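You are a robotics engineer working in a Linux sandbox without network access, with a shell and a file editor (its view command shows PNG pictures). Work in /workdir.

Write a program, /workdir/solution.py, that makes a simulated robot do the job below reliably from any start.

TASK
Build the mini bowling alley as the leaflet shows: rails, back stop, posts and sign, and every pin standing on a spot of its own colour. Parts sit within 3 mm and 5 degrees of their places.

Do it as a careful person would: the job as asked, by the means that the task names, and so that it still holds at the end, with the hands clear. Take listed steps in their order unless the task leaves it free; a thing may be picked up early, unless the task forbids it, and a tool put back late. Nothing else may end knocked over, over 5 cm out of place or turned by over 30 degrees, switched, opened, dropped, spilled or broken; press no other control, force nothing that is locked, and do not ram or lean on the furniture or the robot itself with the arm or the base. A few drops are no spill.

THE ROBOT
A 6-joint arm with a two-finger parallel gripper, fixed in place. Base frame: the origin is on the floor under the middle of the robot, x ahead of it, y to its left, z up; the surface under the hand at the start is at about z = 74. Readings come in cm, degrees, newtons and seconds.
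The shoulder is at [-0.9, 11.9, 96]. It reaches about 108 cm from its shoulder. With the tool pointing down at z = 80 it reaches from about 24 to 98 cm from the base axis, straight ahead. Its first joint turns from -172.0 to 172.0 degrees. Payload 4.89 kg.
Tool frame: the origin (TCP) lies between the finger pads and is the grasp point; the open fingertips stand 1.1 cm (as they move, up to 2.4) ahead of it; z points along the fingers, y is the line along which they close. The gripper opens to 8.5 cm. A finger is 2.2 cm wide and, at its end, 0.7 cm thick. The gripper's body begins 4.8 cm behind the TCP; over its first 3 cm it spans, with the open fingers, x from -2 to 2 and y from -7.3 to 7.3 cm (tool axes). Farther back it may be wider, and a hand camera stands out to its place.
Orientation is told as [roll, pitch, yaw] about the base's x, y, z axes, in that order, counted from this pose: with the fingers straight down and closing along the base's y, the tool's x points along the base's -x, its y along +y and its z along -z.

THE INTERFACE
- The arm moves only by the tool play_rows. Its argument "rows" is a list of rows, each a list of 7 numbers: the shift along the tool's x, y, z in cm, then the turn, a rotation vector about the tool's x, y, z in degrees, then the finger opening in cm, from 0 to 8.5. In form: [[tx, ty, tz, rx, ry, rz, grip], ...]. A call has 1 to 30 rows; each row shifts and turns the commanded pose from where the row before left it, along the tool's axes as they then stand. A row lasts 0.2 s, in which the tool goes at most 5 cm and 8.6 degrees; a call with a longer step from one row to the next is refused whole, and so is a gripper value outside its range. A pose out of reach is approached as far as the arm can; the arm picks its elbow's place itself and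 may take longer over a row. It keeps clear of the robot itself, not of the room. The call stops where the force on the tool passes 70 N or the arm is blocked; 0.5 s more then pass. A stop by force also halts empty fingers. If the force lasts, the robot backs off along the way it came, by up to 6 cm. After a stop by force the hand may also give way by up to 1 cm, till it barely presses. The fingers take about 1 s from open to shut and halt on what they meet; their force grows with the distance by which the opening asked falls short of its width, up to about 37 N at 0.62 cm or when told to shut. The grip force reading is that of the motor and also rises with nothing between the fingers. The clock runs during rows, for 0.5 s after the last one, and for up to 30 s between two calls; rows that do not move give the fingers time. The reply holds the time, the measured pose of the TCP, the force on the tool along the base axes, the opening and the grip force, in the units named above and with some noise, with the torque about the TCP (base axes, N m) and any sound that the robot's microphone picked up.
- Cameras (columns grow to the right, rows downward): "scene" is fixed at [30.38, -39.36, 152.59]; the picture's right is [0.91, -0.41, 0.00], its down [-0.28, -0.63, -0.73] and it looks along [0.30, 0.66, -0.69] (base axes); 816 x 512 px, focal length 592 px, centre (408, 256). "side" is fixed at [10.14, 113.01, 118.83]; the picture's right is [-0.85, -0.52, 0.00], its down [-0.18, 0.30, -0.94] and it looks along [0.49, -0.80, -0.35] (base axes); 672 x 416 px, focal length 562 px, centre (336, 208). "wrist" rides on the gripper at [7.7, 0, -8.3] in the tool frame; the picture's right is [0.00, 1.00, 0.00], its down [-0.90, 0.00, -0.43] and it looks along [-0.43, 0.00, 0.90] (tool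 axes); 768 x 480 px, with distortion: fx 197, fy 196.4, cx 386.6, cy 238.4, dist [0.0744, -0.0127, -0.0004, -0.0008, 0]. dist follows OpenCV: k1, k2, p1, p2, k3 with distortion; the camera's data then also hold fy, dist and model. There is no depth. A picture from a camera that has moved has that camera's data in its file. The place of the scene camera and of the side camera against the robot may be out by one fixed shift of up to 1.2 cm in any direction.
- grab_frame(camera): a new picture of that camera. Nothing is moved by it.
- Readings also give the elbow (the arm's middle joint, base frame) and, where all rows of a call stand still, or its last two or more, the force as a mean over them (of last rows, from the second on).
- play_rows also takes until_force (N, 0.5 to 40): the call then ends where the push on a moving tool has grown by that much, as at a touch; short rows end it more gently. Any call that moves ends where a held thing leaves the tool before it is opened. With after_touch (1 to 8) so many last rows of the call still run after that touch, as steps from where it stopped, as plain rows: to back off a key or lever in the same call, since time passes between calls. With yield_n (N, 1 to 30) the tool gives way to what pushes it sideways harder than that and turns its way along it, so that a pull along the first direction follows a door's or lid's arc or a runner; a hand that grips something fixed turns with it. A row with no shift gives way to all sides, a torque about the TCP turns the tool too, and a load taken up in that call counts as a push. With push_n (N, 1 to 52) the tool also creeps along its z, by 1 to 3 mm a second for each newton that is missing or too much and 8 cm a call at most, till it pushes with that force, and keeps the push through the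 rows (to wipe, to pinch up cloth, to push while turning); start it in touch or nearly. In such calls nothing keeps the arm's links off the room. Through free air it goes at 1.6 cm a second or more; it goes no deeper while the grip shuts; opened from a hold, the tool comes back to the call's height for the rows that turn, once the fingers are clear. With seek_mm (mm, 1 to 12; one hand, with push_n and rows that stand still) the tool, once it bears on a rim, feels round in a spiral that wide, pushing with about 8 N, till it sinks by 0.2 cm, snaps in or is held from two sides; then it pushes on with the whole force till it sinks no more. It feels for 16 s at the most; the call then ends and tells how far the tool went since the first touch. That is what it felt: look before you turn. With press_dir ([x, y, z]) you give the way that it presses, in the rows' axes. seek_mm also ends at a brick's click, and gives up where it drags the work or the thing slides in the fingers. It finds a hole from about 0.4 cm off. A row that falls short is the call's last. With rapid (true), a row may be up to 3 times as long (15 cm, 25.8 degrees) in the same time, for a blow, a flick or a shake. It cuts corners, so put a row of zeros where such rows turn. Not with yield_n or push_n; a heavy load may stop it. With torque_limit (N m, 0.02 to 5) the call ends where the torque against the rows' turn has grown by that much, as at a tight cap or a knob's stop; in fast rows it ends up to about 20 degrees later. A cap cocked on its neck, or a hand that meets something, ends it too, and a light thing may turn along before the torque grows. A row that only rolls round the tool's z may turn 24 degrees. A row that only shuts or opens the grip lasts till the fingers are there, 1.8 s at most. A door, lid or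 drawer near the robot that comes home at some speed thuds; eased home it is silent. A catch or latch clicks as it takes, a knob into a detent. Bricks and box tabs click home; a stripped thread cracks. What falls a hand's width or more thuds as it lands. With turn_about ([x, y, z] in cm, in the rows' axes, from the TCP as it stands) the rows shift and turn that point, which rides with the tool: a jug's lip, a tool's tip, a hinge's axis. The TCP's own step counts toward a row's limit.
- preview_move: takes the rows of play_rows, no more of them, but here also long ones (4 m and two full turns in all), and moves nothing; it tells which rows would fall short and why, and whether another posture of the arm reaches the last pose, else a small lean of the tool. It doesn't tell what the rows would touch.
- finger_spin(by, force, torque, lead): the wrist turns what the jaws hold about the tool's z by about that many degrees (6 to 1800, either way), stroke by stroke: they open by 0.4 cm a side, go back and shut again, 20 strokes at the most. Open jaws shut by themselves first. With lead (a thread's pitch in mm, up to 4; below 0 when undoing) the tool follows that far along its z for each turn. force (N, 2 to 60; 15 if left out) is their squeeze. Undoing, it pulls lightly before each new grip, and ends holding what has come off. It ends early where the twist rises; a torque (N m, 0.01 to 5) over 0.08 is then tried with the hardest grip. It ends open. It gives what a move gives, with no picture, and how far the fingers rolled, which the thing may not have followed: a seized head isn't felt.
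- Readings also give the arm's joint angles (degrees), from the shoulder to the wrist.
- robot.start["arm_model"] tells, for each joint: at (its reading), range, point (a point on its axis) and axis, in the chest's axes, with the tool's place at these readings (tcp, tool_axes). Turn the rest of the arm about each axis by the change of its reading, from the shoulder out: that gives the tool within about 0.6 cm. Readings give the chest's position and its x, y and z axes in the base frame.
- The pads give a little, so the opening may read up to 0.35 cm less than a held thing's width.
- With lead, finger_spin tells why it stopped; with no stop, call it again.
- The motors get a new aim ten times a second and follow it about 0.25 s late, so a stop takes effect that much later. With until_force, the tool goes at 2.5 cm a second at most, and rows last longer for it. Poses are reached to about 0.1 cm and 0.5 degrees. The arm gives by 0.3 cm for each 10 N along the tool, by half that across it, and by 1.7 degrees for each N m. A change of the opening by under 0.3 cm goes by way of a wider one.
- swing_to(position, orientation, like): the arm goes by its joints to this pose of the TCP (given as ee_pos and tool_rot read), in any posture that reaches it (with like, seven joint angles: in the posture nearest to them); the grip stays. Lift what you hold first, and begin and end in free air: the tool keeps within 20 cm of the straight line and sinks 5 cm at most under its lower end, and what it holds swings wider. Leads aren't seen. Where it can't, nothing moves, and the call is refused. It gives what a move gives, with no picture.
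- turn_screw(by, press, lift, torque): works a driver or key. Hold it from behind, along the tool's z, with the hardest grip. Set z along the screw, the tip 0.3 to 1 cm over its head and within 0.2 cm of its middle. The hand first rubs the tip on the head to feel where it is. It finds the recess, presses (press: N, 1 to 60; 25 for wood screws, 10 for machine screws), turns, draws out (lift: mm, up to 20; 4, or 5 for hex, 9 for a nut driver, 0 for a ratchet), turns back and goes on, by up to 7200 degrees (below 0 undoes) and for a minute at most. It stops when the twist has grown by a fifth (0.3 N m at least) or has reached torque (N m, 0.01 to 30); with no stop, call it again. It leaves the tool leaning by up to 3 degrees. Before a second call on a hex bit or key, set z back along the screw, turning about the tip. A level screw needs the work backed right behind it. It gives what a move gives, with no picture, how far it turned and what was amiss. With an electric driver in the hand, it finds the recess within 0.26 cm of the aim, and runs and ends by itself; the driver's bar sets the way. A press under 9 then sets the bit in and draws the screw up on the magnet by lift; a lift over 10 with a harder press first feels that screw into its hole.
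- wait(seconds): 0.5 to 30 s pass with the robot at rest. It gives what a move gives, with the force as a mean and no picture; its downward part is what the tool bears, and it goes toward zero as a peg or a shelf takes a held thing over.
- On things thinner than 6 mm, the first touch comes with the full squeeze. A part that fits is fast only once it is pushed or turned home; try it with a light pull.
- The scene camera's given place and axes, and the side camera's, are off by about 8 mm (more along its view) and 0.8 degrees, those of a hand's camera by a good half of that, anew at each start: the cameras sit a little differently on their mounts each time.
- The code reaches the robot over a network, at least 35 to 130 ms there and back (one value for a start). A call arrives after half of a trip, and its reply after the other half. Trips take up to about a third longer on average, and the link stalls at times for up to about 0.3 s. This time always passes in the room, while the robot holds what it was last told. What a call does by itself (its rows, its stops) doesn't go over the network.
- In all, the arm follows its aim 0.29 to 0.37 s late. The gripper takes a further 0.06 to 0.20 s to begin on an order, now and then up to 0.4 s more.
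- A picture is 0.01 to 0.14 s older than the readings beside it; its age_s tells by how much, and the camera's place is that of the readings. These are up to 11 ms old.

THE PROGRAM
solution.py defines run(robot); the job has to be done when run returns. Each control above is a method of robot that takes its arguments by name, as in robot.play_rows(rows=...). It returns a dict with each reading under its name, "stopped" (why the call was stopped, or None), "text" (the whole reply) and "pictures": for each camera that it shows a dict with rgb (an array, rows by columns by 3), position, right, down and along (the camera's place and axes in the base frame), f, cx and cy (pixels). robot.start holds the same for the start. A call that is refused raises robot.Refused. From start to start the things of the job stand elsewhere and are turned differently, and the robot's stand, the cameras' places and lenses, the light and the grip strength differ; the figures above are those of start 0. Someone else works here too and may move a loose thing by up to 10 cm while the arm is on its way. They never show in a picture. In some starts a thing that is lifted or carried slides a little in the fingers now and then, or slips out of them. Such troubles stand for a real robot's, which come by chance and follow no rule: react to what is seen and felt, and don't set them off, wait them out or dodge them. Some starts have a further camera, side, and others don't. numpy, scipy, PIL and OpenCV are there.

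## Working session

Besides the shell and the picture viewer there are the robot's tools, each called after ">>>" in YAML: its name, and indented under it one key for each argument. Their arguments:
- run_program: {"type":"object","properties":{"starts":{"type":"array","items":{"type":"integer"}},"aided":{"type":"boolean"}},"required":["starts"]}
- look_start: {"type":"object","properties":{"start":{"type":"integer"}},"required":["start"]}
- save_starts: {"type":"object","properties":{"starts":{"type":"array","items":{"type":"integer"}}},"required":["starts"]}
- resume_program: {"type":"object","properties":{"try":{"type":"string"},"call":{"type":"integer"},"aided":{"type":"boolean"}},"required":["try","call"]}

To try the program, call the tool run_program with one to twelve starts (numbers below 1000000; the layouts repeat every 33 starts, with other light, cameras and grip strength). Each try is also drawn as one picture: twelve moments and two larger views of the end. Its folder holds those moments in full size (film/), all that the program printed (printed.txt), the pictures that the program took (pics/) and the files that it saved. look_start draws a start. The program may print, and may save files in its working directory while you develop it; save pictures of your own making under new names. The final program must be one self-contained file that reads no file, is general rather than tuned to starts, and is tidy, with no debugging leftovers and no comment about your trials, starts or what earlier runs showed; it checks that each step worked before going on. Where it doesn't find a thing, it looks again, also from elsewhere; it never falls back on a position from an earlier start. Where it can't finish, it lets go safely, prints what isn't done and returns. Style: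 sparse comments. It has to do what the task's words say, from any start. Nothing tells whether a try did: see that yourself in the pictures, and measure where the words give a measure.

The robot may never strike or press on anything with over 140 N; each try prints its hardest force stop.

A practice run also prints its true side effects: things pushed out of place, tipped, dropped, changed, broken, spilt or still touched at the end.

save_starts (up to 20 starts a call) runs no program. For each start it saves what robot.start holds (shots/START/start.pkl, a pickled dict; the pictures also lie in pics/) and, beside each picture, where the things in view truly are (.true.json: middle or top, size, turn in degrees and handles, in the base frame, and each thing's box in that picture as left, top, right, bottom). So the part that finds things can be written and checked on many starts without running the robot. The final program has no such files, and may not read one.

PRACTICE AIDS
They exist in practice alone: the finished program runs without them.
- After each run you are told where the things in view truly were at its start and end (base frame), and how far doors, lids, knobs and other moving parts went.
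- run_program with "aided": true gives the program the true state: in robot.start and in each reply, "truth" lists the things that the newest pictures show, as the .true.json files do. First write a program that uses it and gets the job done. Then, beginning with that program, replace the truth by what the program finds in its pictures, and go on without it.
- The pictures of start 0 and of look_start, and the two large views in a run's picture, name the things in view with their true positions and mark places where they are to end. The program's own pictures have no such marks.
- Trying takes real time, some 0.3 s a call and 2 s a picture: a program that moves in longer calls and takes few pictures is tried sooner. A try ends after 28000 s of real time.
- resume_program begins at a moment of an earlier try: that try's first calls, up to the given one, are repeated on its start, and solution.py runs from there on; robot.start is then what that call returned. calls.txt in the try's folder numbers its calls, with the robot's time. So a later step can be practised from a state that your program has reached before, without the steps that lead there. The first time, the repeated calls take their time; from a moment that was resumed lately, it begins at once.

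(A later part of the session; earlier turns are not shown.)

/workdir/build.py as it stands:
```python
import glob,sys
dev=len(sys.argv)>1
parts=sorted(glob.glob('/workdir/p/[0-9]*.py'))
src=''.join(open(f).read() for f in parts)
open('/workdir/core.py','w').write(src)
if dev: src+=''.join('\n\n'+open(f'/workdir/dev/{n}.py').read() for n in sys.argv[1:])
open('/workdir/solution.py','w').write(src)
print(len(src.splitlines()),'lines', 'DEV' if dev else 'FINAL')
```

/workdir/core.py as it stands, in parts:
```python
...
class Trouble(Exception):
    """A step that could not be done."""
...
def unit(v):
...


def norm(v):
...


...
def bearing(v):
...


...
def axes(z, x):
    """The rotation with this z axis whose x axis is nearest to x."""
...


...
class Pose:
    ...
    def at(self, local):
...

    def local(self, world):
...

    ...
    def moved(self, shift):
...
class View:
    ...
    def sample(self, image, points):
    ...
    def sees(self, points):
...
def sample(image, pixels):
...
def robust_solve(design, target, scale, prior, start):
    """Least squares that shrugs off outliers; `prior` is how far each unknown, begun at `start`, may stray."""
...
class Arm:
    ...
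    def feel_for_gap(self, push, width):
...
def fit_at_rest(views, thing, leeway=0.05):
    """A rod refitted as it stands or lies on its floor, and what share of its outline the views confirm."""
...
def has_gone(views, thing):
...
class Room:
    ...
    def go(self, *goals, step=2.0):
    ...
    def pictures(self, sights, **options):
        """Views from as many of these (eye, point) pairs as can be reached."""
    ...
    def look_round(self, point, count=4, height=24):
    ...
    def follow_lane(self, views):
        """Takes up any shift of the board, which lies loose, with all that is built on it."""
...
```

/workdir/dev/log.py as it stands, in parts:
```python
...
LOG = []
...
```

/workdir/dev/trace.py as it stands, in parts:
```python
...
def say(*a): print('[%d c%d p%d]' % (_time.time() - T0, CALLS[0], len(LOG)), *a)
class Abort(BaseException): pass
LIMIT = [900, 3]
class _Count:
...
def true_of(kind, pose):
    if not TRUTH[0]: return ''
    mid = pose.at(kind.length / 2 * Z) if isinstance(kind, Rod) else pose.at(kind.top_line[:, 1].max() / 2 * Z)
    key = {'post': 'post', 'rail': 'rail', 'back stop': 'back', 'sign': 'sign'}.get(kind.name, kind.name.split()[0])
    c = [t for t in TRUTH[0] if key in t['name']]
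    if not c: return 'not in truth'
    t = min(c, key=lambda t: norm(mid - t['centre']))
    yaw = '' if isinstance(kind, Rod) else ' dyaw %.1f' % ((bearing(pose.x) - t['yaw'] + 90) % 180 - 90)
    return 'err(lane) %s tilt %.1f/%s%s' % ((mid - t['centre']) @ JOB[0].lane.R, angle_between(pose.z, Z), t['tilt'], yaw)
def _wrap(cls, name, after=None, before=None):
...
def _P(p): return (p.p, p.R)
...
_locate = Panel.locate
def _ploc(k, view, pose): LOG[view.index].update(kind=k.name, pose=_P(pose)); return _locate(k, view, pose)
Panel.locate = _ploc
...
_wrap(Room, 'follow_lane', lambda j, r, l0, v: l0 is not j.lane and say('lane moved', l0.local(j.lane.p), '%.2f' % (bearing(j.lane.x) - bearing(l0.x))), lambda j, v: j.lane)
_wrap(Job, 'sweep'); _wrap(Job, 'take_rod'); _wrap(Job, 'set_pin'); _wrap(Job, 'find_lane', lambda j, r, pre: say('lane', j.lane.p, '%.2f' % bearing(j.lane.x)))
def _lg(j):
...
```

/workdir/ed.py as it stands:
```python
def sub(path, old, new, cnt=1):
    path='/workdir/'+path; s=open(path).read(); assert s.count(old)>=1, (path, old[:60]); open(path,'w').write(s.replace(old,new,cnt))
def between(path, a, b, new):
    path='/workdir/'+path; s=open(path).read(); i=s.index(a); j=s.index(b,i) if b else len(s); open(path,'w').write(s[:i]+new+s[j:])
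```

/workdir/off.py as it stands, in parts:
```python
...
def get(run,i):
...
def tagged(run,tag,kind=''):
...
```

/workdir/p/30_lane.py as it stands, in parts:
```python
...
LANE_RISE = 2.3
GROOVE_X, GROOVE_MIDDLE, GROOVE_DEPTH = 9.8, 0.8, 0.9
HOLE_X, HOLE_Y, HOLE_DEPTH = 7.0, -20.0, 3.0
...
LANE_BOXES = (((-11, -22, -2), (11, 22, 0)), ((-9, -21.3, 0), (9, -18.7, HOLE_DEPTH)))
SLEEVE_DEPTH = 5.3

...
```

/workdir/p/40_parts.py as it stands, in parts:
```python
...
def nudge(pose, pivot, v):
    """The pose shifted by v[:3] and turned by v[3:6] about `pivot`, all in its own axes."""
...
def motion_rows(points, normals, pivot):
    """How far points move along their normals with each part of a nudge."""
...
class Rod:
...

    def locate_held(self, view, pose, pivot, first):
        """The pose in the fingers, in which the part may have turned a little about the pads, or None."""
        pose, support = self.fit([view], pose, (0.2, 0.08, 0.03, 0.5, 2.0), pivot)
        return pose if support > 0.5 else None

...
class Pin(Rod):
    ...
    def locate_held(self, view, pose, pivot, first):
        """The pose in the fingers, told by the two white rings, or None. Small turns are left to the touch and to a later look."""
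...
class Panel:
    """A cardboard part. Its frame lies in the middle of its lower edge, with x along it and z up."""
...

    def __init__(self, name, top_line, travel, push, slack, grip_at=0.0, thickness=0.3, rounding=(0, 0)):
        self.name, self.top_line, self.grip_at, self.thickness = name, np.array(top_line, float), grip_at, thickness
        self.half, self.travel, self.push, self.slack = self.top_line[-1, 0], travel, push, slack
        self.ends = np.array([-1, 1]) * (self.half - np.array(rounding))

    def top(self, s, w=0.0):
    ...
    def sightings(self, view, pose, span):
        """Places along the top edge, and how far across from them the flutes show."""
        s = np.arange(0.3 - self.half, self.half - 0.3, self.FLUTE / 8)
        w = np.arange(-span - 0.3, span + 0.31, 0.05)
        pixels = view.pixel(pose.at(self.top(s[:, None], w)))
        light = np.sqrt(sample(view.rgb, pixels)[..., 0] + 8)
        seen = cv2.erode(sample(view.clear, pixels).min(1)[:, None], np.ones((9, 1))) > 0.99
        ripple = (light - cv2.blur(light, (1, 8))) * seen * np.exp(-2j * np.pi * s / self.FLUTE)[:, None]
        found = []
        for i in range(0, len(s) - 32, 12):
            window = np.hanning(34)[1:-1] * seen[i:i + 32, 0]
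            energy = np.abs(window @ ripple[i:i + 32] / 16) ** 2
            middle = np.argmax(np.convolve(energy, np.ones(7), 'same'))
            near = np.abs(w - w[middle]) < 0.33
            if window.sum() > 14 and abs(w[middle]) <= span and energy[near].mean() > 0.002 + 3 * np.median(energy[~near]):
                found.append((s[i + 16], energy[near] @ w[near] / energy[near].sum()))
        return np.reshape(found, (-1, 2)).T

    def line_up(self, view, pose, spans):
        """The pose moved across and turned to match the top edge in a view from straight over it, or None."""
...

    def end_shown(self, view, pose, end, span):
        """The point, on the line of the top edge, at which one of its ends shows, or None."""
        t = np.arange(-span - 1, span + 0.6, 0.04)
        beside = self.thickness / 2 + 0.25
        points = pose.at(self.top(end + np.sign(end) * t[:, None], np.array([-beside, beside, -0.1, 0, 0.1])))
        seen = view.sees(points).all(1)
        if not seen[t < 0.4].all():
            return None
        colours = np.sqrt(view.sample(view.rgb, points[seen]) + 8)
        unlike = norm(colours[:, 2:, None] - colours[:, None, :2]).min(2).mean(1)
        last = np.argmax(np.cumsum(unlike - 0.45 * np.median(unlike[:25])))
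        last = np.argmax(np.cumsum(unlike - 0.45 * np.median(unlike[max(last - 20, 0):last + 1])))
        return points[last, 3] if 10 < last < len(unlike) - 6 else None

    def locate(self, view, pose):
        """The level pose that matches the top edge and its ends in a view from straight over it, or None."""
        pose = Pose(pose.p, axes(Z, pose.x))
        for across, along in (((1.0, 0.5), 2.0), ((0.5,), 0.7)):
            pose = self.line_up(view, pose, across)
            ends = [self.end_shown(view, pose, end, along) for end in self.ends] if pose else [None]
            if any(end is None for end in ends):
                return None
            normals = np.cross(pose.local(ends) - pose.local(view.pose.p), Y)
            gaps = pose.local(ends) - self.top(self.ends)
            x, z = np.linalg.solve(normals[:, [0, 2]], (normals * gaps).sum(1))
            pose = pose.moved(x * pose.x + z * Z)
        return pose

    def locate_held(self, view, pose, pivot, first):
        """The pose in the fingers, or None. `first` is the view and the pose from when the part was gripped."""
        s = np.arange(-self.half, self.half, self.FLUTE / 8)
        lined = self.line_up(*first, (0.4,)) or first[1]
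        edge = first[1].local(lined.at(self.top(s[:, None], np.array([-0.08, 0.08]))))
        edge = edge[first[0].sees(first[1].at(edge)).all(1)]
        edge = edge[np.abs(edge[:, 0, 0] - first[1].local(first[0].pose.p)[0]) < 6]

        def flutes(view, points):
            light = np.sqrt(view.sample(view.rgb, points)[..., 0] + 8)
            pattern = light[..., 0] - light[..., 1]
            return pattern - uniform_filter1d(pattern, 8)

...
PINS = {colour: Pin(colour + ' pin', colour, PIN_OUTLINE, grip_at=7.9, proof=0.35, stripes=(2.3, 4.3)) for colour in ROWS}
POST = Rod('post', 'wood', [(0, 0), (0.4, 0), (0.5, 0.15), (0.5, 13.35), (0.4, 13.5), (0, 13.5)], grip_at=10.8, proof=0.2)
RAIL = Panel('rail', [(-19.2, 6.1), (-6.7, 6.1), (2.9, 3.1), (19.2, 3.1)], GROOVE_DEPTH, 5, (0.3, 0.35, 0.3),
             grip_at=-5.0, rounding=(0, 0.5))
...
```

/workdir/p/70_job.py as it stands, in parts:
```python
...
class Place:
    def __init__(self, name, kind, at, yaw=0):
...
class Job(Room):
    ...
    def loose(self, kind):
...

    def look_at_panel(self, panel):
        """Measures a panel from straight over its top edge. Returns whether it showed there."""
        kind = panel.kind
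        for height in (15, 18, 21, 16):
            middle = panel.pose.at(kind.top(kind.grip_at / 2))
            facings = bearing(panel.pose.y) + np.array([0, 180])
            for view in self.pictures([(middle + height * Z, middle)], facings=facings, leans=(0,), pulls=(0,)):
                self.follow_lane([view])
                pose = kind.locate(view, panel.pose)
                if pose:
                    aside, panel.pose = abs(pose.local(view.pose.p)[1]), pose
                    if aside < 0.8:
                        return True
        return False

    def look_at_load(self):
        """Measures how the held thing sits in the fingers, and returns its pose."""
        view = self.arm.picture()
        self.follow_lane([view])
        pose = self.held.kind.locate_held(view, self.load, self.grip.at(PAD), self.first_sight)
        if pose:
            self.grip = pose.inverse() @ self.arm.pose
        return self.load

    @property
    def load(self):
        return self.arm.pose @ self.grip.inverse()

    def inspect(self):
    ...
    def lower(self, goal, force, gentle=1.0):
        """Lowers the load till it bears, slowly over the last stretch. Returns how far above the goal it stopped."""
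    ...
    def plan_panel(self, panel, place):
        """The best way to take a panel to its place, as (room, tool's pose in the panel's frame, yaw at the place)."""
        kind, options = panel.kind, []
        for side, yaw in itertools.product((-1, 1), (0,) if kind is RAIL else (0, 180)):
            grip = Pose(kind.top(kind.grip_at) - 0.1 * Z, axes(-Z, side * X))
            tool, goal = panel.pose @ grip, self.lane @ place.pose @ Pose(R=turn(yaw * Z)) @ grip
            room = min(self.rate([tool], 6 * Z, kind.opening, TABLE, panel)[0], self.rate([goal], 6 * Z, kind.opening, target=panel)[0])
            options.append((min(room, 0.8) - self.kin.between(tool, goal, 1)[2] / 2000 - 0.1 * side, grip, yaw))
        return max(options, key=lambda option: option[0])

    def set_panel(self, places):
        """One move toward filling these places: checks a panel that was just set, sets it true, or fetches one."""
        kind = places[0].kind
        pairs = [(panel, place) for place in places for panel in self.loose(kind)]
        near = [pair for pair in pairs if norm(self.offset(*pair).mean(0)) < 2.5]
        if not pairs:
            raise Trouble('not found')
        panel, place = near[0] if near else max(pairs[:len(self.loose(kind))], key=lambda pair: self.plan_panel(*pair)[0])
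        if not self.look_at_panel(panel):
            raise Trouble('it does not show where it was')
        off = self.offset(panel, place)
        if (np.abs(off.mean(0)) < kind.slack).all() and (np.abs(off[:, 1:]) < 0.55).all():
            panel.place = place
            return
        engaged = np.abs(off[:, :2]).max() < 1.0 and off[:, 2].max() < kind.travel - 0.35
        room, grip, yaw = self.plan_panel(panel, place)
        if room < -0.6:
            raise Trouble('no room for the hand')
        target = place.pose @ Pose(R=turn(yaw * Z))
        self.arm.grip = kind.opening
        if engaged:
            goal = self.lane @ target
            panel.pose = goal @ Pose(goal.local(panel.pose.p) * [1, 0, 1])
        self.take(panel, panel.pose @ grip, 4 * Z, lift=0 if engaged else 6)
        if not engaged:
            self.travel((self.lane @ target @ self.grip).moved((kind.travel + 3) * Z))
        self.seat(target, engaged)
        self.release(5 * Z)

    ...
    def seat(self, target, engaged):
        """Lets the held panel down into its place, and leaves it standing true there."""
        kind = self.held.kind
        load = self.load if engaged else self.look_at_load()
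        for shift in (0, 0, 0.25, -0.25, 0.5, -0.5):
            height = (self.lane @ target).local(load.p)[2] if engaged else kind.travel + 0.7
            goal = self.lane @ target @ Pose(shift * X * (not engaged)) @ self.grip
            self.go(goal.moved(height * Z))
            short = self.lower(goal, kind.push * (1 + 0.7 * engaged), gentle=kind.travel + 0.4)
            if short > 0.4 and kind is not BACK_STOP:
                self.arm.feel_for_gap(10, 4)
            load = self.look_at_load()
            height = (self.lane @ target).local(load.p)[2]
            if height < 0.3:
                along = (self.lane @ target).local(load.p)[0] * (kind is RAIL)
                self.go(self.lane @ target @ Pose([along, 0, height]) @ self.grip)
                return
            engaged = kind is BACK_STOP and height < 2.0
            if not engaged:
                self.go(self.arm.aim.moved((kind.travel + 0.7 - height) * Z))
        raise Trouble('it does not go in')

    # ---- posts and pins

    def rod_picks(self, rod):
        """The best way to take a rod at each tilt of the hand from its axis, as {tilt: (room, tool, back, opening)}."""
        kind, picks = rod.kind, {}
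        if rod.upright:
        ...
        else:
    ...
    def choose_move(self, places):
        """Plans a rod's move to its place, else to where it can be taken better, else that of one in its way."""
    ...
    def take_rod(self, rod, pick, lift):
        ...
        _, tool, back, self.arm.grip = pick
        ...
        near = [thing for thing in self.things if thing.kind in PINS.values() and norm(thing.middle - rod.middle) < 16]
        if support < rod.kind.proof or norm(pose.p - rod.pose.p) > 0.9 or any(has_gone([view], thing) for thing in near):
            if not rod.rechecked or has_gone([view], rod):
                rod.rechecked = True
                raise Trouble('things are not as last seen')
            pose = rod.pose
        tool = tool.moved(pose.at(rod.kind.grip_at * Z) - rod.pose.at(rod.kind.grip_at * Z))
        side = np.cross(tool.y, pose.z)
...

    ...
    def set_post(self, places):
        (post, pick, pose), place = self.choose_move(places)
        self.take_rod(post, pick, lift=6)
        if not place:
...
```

View /workdir/v/a.png

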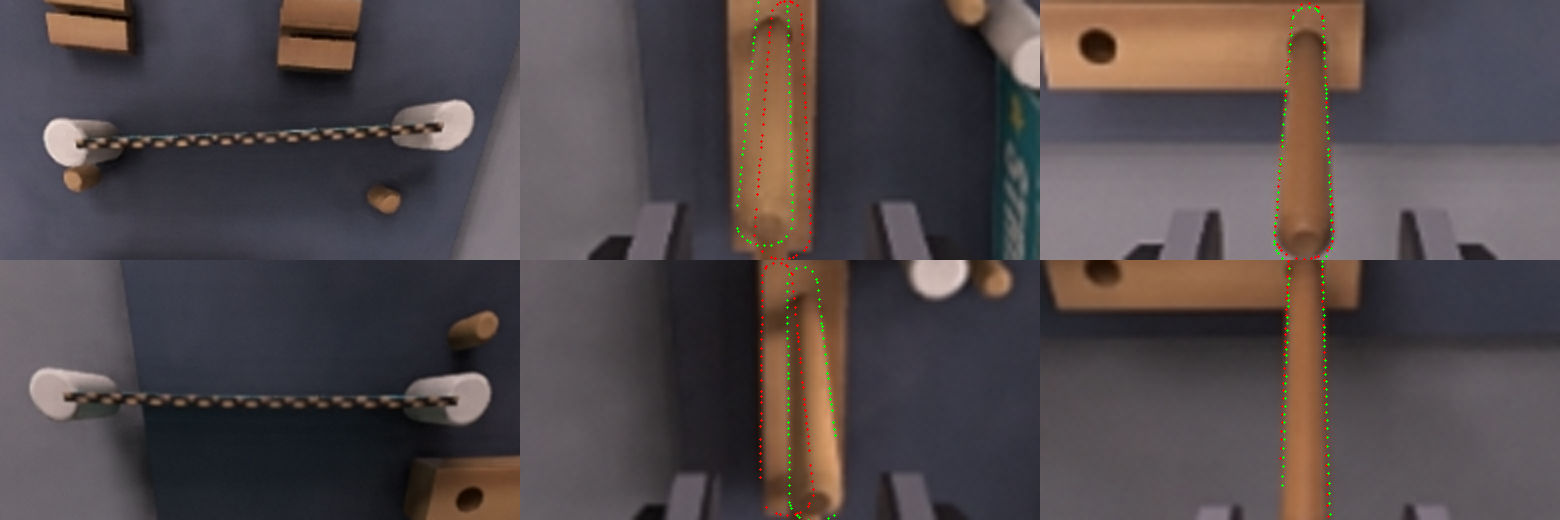

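View /workdir/runs/015_start13/film.png

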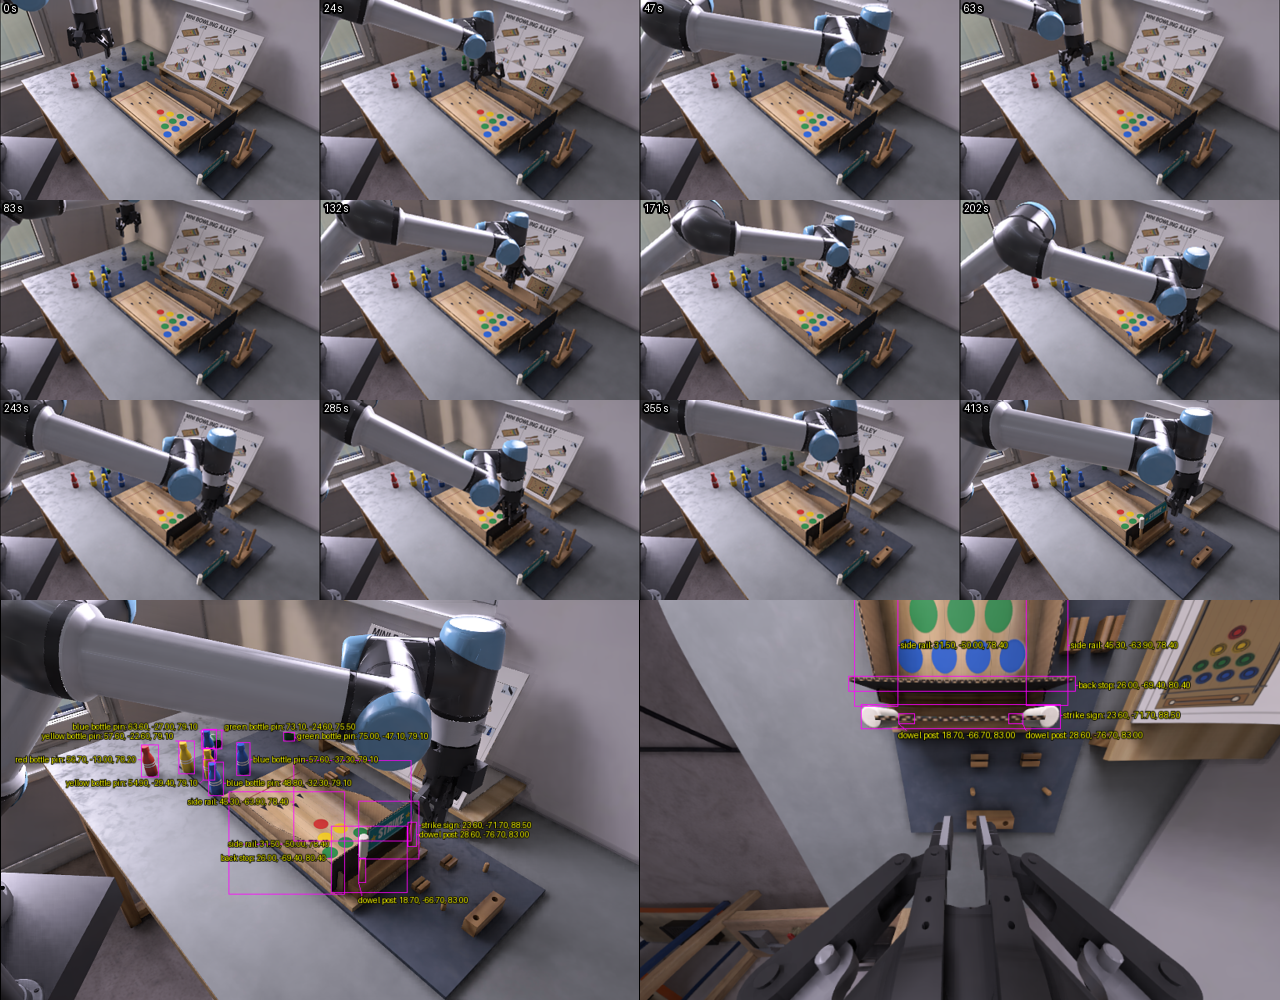

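```bash
cd /workdir && python - <<'EOF'
from ed import between as B, sub as S
P='p/40_parts.py'
B(P,'    def end_shown','    def locate_held(self, view, pose, pivot, first):\n        """The pose in the fingers, or None.','''    def end_shown(self, view, pose, end, span):
        """The point, on the line of the top edge, at which one of its ends shows, or None."""
        t = np.arange(-span - 1, span + 0.6, 0.04)
        points = pose.at(self.top(end + np.sign(end) * t[:, None], np.array([-0.4, 0.4, -0.1, 0, 0.1])))
        seen = view.sees(points).all(1)
        if not seen[t < 0.4].all():
            return None
        colours = np.sqrt(view.sample(view.rgb, points[seen]) + 8)
        unlike = norm(colours[:, 2:, None] - colours[:, None, :2]).min(2).mean(1)
        last = 24
        for _ in range(2):
            usual = np.median(unlike[max(last - 24, 0):last + 1])
            last = np.argmax(np.cumsum(np.minimum(unlike, usual) - 0.45 * usual))
        return points[last, 3] if 10 < last < len(unlike) - 6 else None

    def locate(self, views, pose):
        """The pose that matches the top edge and its ends in views from straight over it, or None."""
        pivot, total = self.top(0.0), np.zeros(3)
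        for span in (2.0, 0.7):
            rows, gaps, ends = [], [], []
            for view in views:
                pose = self.line_up(view, pose, (0.5,)) or pose
                for end in self.ends:
                    point = self.end_shown(view, pose, end, span)
                    if point is not None:
                        normal = unit(np.cross(pose.local(point) - pose.local(view.pose.p), Y))
                        rows.append(motion_rows(self.top(end)[None], normal[None], pivot)[0, ::2])
                        gaps.append(normal @ (pose.local(point) - self.top(end)))
                        ends.append(end)
            if len(rows) < 4:
                return None
            v, miss = robust_solve(np.array(rows), np.array(gaps), 0.05, (3, 3, 3), total)
            pose, total = nudge(pose, pivot, np.r_[v[0], 0, v[1], 0, v[2], 0]), total + v
        if min(np.sum((miss < 0.09) & (ends == end)) for end in self.ends) < 2:
            return None
        if abs(pose.x[2]) * self.half < 0.17:
            level = axes(Z, pose.x)
            pose = Pose(pose.at(pivot) - level @ pivot, level)
        return pose

''')
S(P,"s = np.arange(0.3 - self.half, self.half - 0.3, self.FLUTE / 8)","s = np.arange(self.ends[0] + 0.2, self.ends[1] - 0.2, self.FLUTE / 8)")
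S(P,"s = np.arange(-self.half, self.half, self.FLUTE / 8)","s = np.arange(*self.ends, self.FLUTE / 8)")
S(P,"rounding=(0, 0)):","ends=None):")
S(P,"        self.ends = np.array([-1, 1]) * (self.half - np.array(rounding))\n","        self.ends = np.array(ends)\n")
S(P,"def __init__(self, name, top_line, travel, push, slack, grip_at=0.0, thickness=0.3, ends=None):","def __init__(self, name, top_line, ends, travel, push, slack, grip_at=0.0, thickness=0.3):")
B(P,"RAIL = Panel(",None,'''RAIL = Panel('rail', [(-19.2, 6.1), (-6.7, 6.1), (2.9, 3.1), (19.2, 3.1)], ends=(-19.27, 18.63), travel=GROOVE_DEPTH,
             push=5, slack=(0.27, 0.35, 0.25), grip_at=-5.0)
BACK_STOP = Panel('back stop', [(-11.4, 8.2), (11.4, 8.2)], ends=(-10.98, 10.98), travel=5.3, push=14, slack=(0.2, 0.45, 0.25))
SIGN = Panel('sign', [(-7.8, 5.5), (7.8, 5.5)], ends=(-6.4, 6.4), travel=SLEEVE_DEPTH, push=5, slack=(0.35, 0.35, 0.4),
             thickness=1.6)
''')
S(P,"grip_at=10.8, proof=0.2)","grip_at=10.8, proof=0.7)")
S('p/30_lane.py','SLEEVE_DEPTH = 5.3','SLEEVE_DEPTH = 4.05')
S('p/30_lane.py','9.8, 0.8, 0.9','9.8, 0.73, 0.9')
J='p/70_job.py'
B(J,'    def look_at_panel','    def look_at_load','''    def look_at_panel(self, panel):
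        """Measures a panel from places straight over its top edge. Returns whether it showed there."""
        kind, views, taken = panel.kind, [], 0
        for i, height in enumerate(np.repeat(np.arange(11 + kind.half / 2.4, 30, 3), 2)):
            below = panel.pose.at(kind.top(kind.grip_at / 3) + (4.5 if i % 2 else -4.5) * X)
            facings = bearing(panel.pose.y) + np.array([0, 180])
            for view in self.pictures([(below + height * Z, below)], facings=facings, leans=(0,), pulls=(0,)):
                self.follow_lane([view])
                taken, pose = taken + 1, kind.line_up(view, panel.pose, (1.0, 0.5))
                if pose:
                    panel.pose = pose
                    views += [view] if abs(pose.local(view.pose.p)[1]) < 0.9 else []
            pose = len(views) > 1 and kind.locate(views, panel.pose)
            if pose:
                panel.pose = pose
                return True
            if taken - len(views) > 2:
                break
        return False

    def look_at_post(self, post):
        views = self.look_round(post.middle, 3)
        post.pose, support = fit_at_rest(views, post)
        post.rechecked = True
        if support < 0.25 or has_gone(views, post):
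            raise Trouble('it does not show where it was')

''')
S(J,'''        for side, yaw in itertools.product((-1, 1), (0,) if kind is RAIL else (0, 180)):
            grip = Pose(kind.top(kind.grip_at) - 0.1 * Z, axes(-Z, side * X))''','''        for side, yaw, depth in itertools.product((-1, 1), (0,) if kind is RAIL else (0, 180), (0.1, 1.0)):
            grip = Pose(kind.top(kind.grip_at) - depth * Z, axes(-Z, side * X))''')
S(J,"/ 2000 - 0.1 * side, grip, yaw))","/ 2000 - 0.1 * side + 0.1 * depth, grip, yaw))")
S(J,"(np.abs(off[:, 1:]) < 0.55).all():","(np.abs(off[:, 1:]) < (0.55, 0.45)).all():")
B(J,'''        load = self.load if engaged else self.look_at_load()''','    # ---- posts and pins','''        load, shift = self.load if engaged else self.look_at_load(), 0.0
        for attempt in range(7):
            height = (self.lane @ target).local(load.p)[2] if engaged else kind.travel + 0.7
            goal = self.lane @ target @ Pose(shift * X) @ self.grip
            self.go(goal.moved(height * Z))
            short = self.lower(goal, kind.push * (1 + 0.7 * engaged), gentle=kind.travel + 0.4)
            if short > 0.55 and kind is not BACK_STOP:
                self.arm.feel_for_gap(10, 4)
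            load = self.look_at_load()
            foot = (self.lane @ target).local(load.at([-kind.half * X, kind.half * X]))
            along, _, height = foot.mean(0)
            if height < 0.25 and foot[:, 2].max() < 0.45:
                self.go(self.lane @ target @ Pose([np.clip(along, -0.1, 0.1) * (kind is RAIL), 0, height]) @ self.grip)
                return
            engaged = kind is BACK_STOP and height < 2.0
            if not engaged:
                self.go(self.arm.aim.moved((kind.travel + 0.7 - foot[:, 2].min()) * Z))
                riding = foot[0, 2] - foot[1, 2]
                shift = shift + 0.15 * np.sign(riding) if abs(riding) > 0.4 and kind is RAIL else 0.1 * (attempt + 1) * (-1) ** attempt
        raise Trouble('it does not go in')

''')
S(J,'''        if support < rod.kind.proof or norm(pose.p - rod.pose.p) > 0.9 or any(has_gone([view], thing) for thing in near):
            if not rod.rechecked or has_gone([view], rod):
                rod.rechecked = True
                raise Trouble('things are not as last seen')
            pose = rod.pose
''','''        doubt = support < rod.kind.proof or norm(pose.p - rod.pose.p) > 0.9
        if doubt and has_gone([view], rod) or not rod.rechecked and (doubt or any(has_gone([view], thing) for thing in near)):
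            rod.rechecked = True
            raise Trouble('things are not as last seen')
        pose = rod.pose if doubt else pose
''')
S(J,'''        (post, pick, pose), place = self.choose_move(places)
''','''        for post in self.loose(POST):
            if not post.rechecked:
                self.look_at_post(post)
        (post, pick, pose), place = self.choose_move(places)
''')
D='dev/trace.py'
S(D,"def _ploc(k, view, pose): LOG[view.index].update(kind=k.name, pose=_P(pose)); return _locate(k, view, pose)","def _ploc(k, views, pose): LOG[views[-1].index].update(kind=k.name, pose=_P(pose), views=[v.index for v in views]); return _locate(k, views, pose)")
S(D,"_wrap(Job, 'sweep');","_wrap(Job, 'look_at_post', lambda j, r, pre, t: say('post', true_of(t.kind, t.pose)))\n_wrap(Job, 'sweep');")
S(D,"tilt %.1f/%s%s' % ((mid - t['centre']) @ JOB[0].lane.R","t%.1f/%s%s' % ((mid - t['centre']) @ JOB[0].lane.R")
S(D,"'err(lane) %s ","'e%s ")
EOF
python build.py && cat > t17.py <<'EOF'
from off import *
for run in ('015_start0','015_start13'):
    for i in tagged(run,'look_at_panel','sign'):
        v=get(run,i); t=[t for t in v.truth if 'sign' in t['name']][0]
        g=SIGN.line_up(v,Pose(np.array(t['centre'])-2.75*Z,axes(Z,v.guess.x)),(1,.5))
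        print([g.local(SIGN.end_shown(v,g,e,2.0)) for e in SIGN.ends])
    for i in tagged(run,'look_at_panel','back')[:2]:
        v=get(run,i); t=[t for t in v.truth if 'back' in t['name']][0]
        g=BACK_STOP.line_up(v,Pose(np.array(t['centre'])-4.1*Z,axes(Z,v.guess.x)),(1,.5))
        print([g.local(BACK_STOP.end_shown(v,g,e,2.0)) for e in BACK_STOP.ends])
for run in ('015_start0','015_start13','015_start25','015_start8'):
    for i in tagged(run,'look_at_panel','rail'):
        v=get(run,i); t=min([t for t in v.truth if 'rail' in t['name']],key=lambda t:norm(v.guess.p-t['centre']))
        g=RAIL.line_up(v,Pose(np.array(t['centre'])-3.05*Z,axes(Z,v.guess.x)),(1,.5))
        print(t['tilt'],[g.local(RAIL.end_shown(v,g,e,2.0))[0].round(2) for e in RAIL.ends],end=' ')
EOF
python t17.py
```

```text
1665 lines FINAL
[array([-6.24, -0.  ,  5.5 ]), array([ 6.24, -0.  ,  5.5 ])]
[array([-6.2, -0. ,  5.5]), array([6.28, 0.  , 5.5 ])]
[array([-10.98,   0.  ,   8.2 ]), array([10.98, -0.  ,  8.2 ])]
[array([-11.02,  -0.  ,   8.2 ]), array([10.98, -0.  ,  8.2 ])]
[array([-6.28,  0.  ,  5.5 ]), array([ 6.2, -0. ,  5.5])]
[array([-6.24,  0.  ,  5.5 ]), array([ 6.24, -0.  ,  5.5 ])]
[array([-10.98,   0.  ,   8.2 ]), array([10.94, -0.  ,  8.2 ])]
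[array([-11.02,  -0.  ,   8.2 ]), array([10.94, -0.  ,  8.2 ])]
0 [np.float64(-19.27), np.float64(18.63)] 1 [np.float64(-18.79), np.float64(18.99)] 0 [np.float64(-19.31), np.float64(18.55)] 0 [np.float64(-19.23), np.float64(18.59)] 0 [np.float64(-18.91), np.float64(18.67)] 0 [np.float64(-19.23), np.float64(18.51)] 0 [np.float64(-19.19), np.float64(18.75)] 0 [np.float64(-19.23), np.float64(18.51)] 0 [np.float64(-19.27), np.float64(18.63)] 0 [np.float64(-19.19), np.float64(18.67)] 0 [np.float64(-19.23), np.float64(20.11)] 0 [np.float64(-19.23), np.float64(18.63)] 0 [np.float64(-19.27), np.float64(18.55)] 1 [np.float64(-18.91), np.float64(19.15)] 0 [np.float64(-19.31), np.float64(18.51)] 
```

```bash
cd /workdir && python - <<'EOF'
from ed import between as B, sub as S
P='p/40_parts.py'
S(P,"        unlike = norm(colours[:, 2:, None] - colours[:, None, :2]).min(2).mean(1)\n","        beside = np.linspace(colours[:, 0], colours[:, 1], 5, axis=1)\n        unlike = norm(colours[:, 2:, None] - beside[:, None]).min(2).mean(1)\n")
S(P,"ends=(-6.4, 6.4)","ends=(-6.24, 6.24)")
S(P,"ends=(-19.27, 18.63)","ends=(-19.24, 18.6)")
EOF
python build.py && python t17.py | sed 's/np.float64//g' | tail -3; python build.py log trace; sed -i 's/LIMIT = \[900, 3\]/LIMIT = [750, 3]/' dev/trace.py;  python build.py log trace
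```

```text
1666 lines FINAL
[array([-10.98,   0.  ,   8.2 ]), array([10.94, -0.  ,  8.2 ])]
[array([-11.02,  -0.  ,   8.2 ]), array([10.94, -0.  ,  8.2 ])]
0 [(-19.24), (18.64)] 1 [(-18.8), (19.0)] 0 [(-19.28), (18.56)] 0 [(-19.24), (18.56)] 0 [(-18.92), (18.64)] 0 [(-19.2), (18.52)] 0 [(-19.16), (18.76)] 0 [(-19.24), (18.48)] 0 [(-19.28), (18.64)] 0 [(-19.2), (18.64)] 0 [(-19.24), (18.52)] 0 [(-19.24), (18.6)] 0 [(-19.28), (18.56)] 1 [(-18.92), (19.16)] 0 [(-19.32), (18.48)] 1762 lines DEV
1762 lines DEV
```

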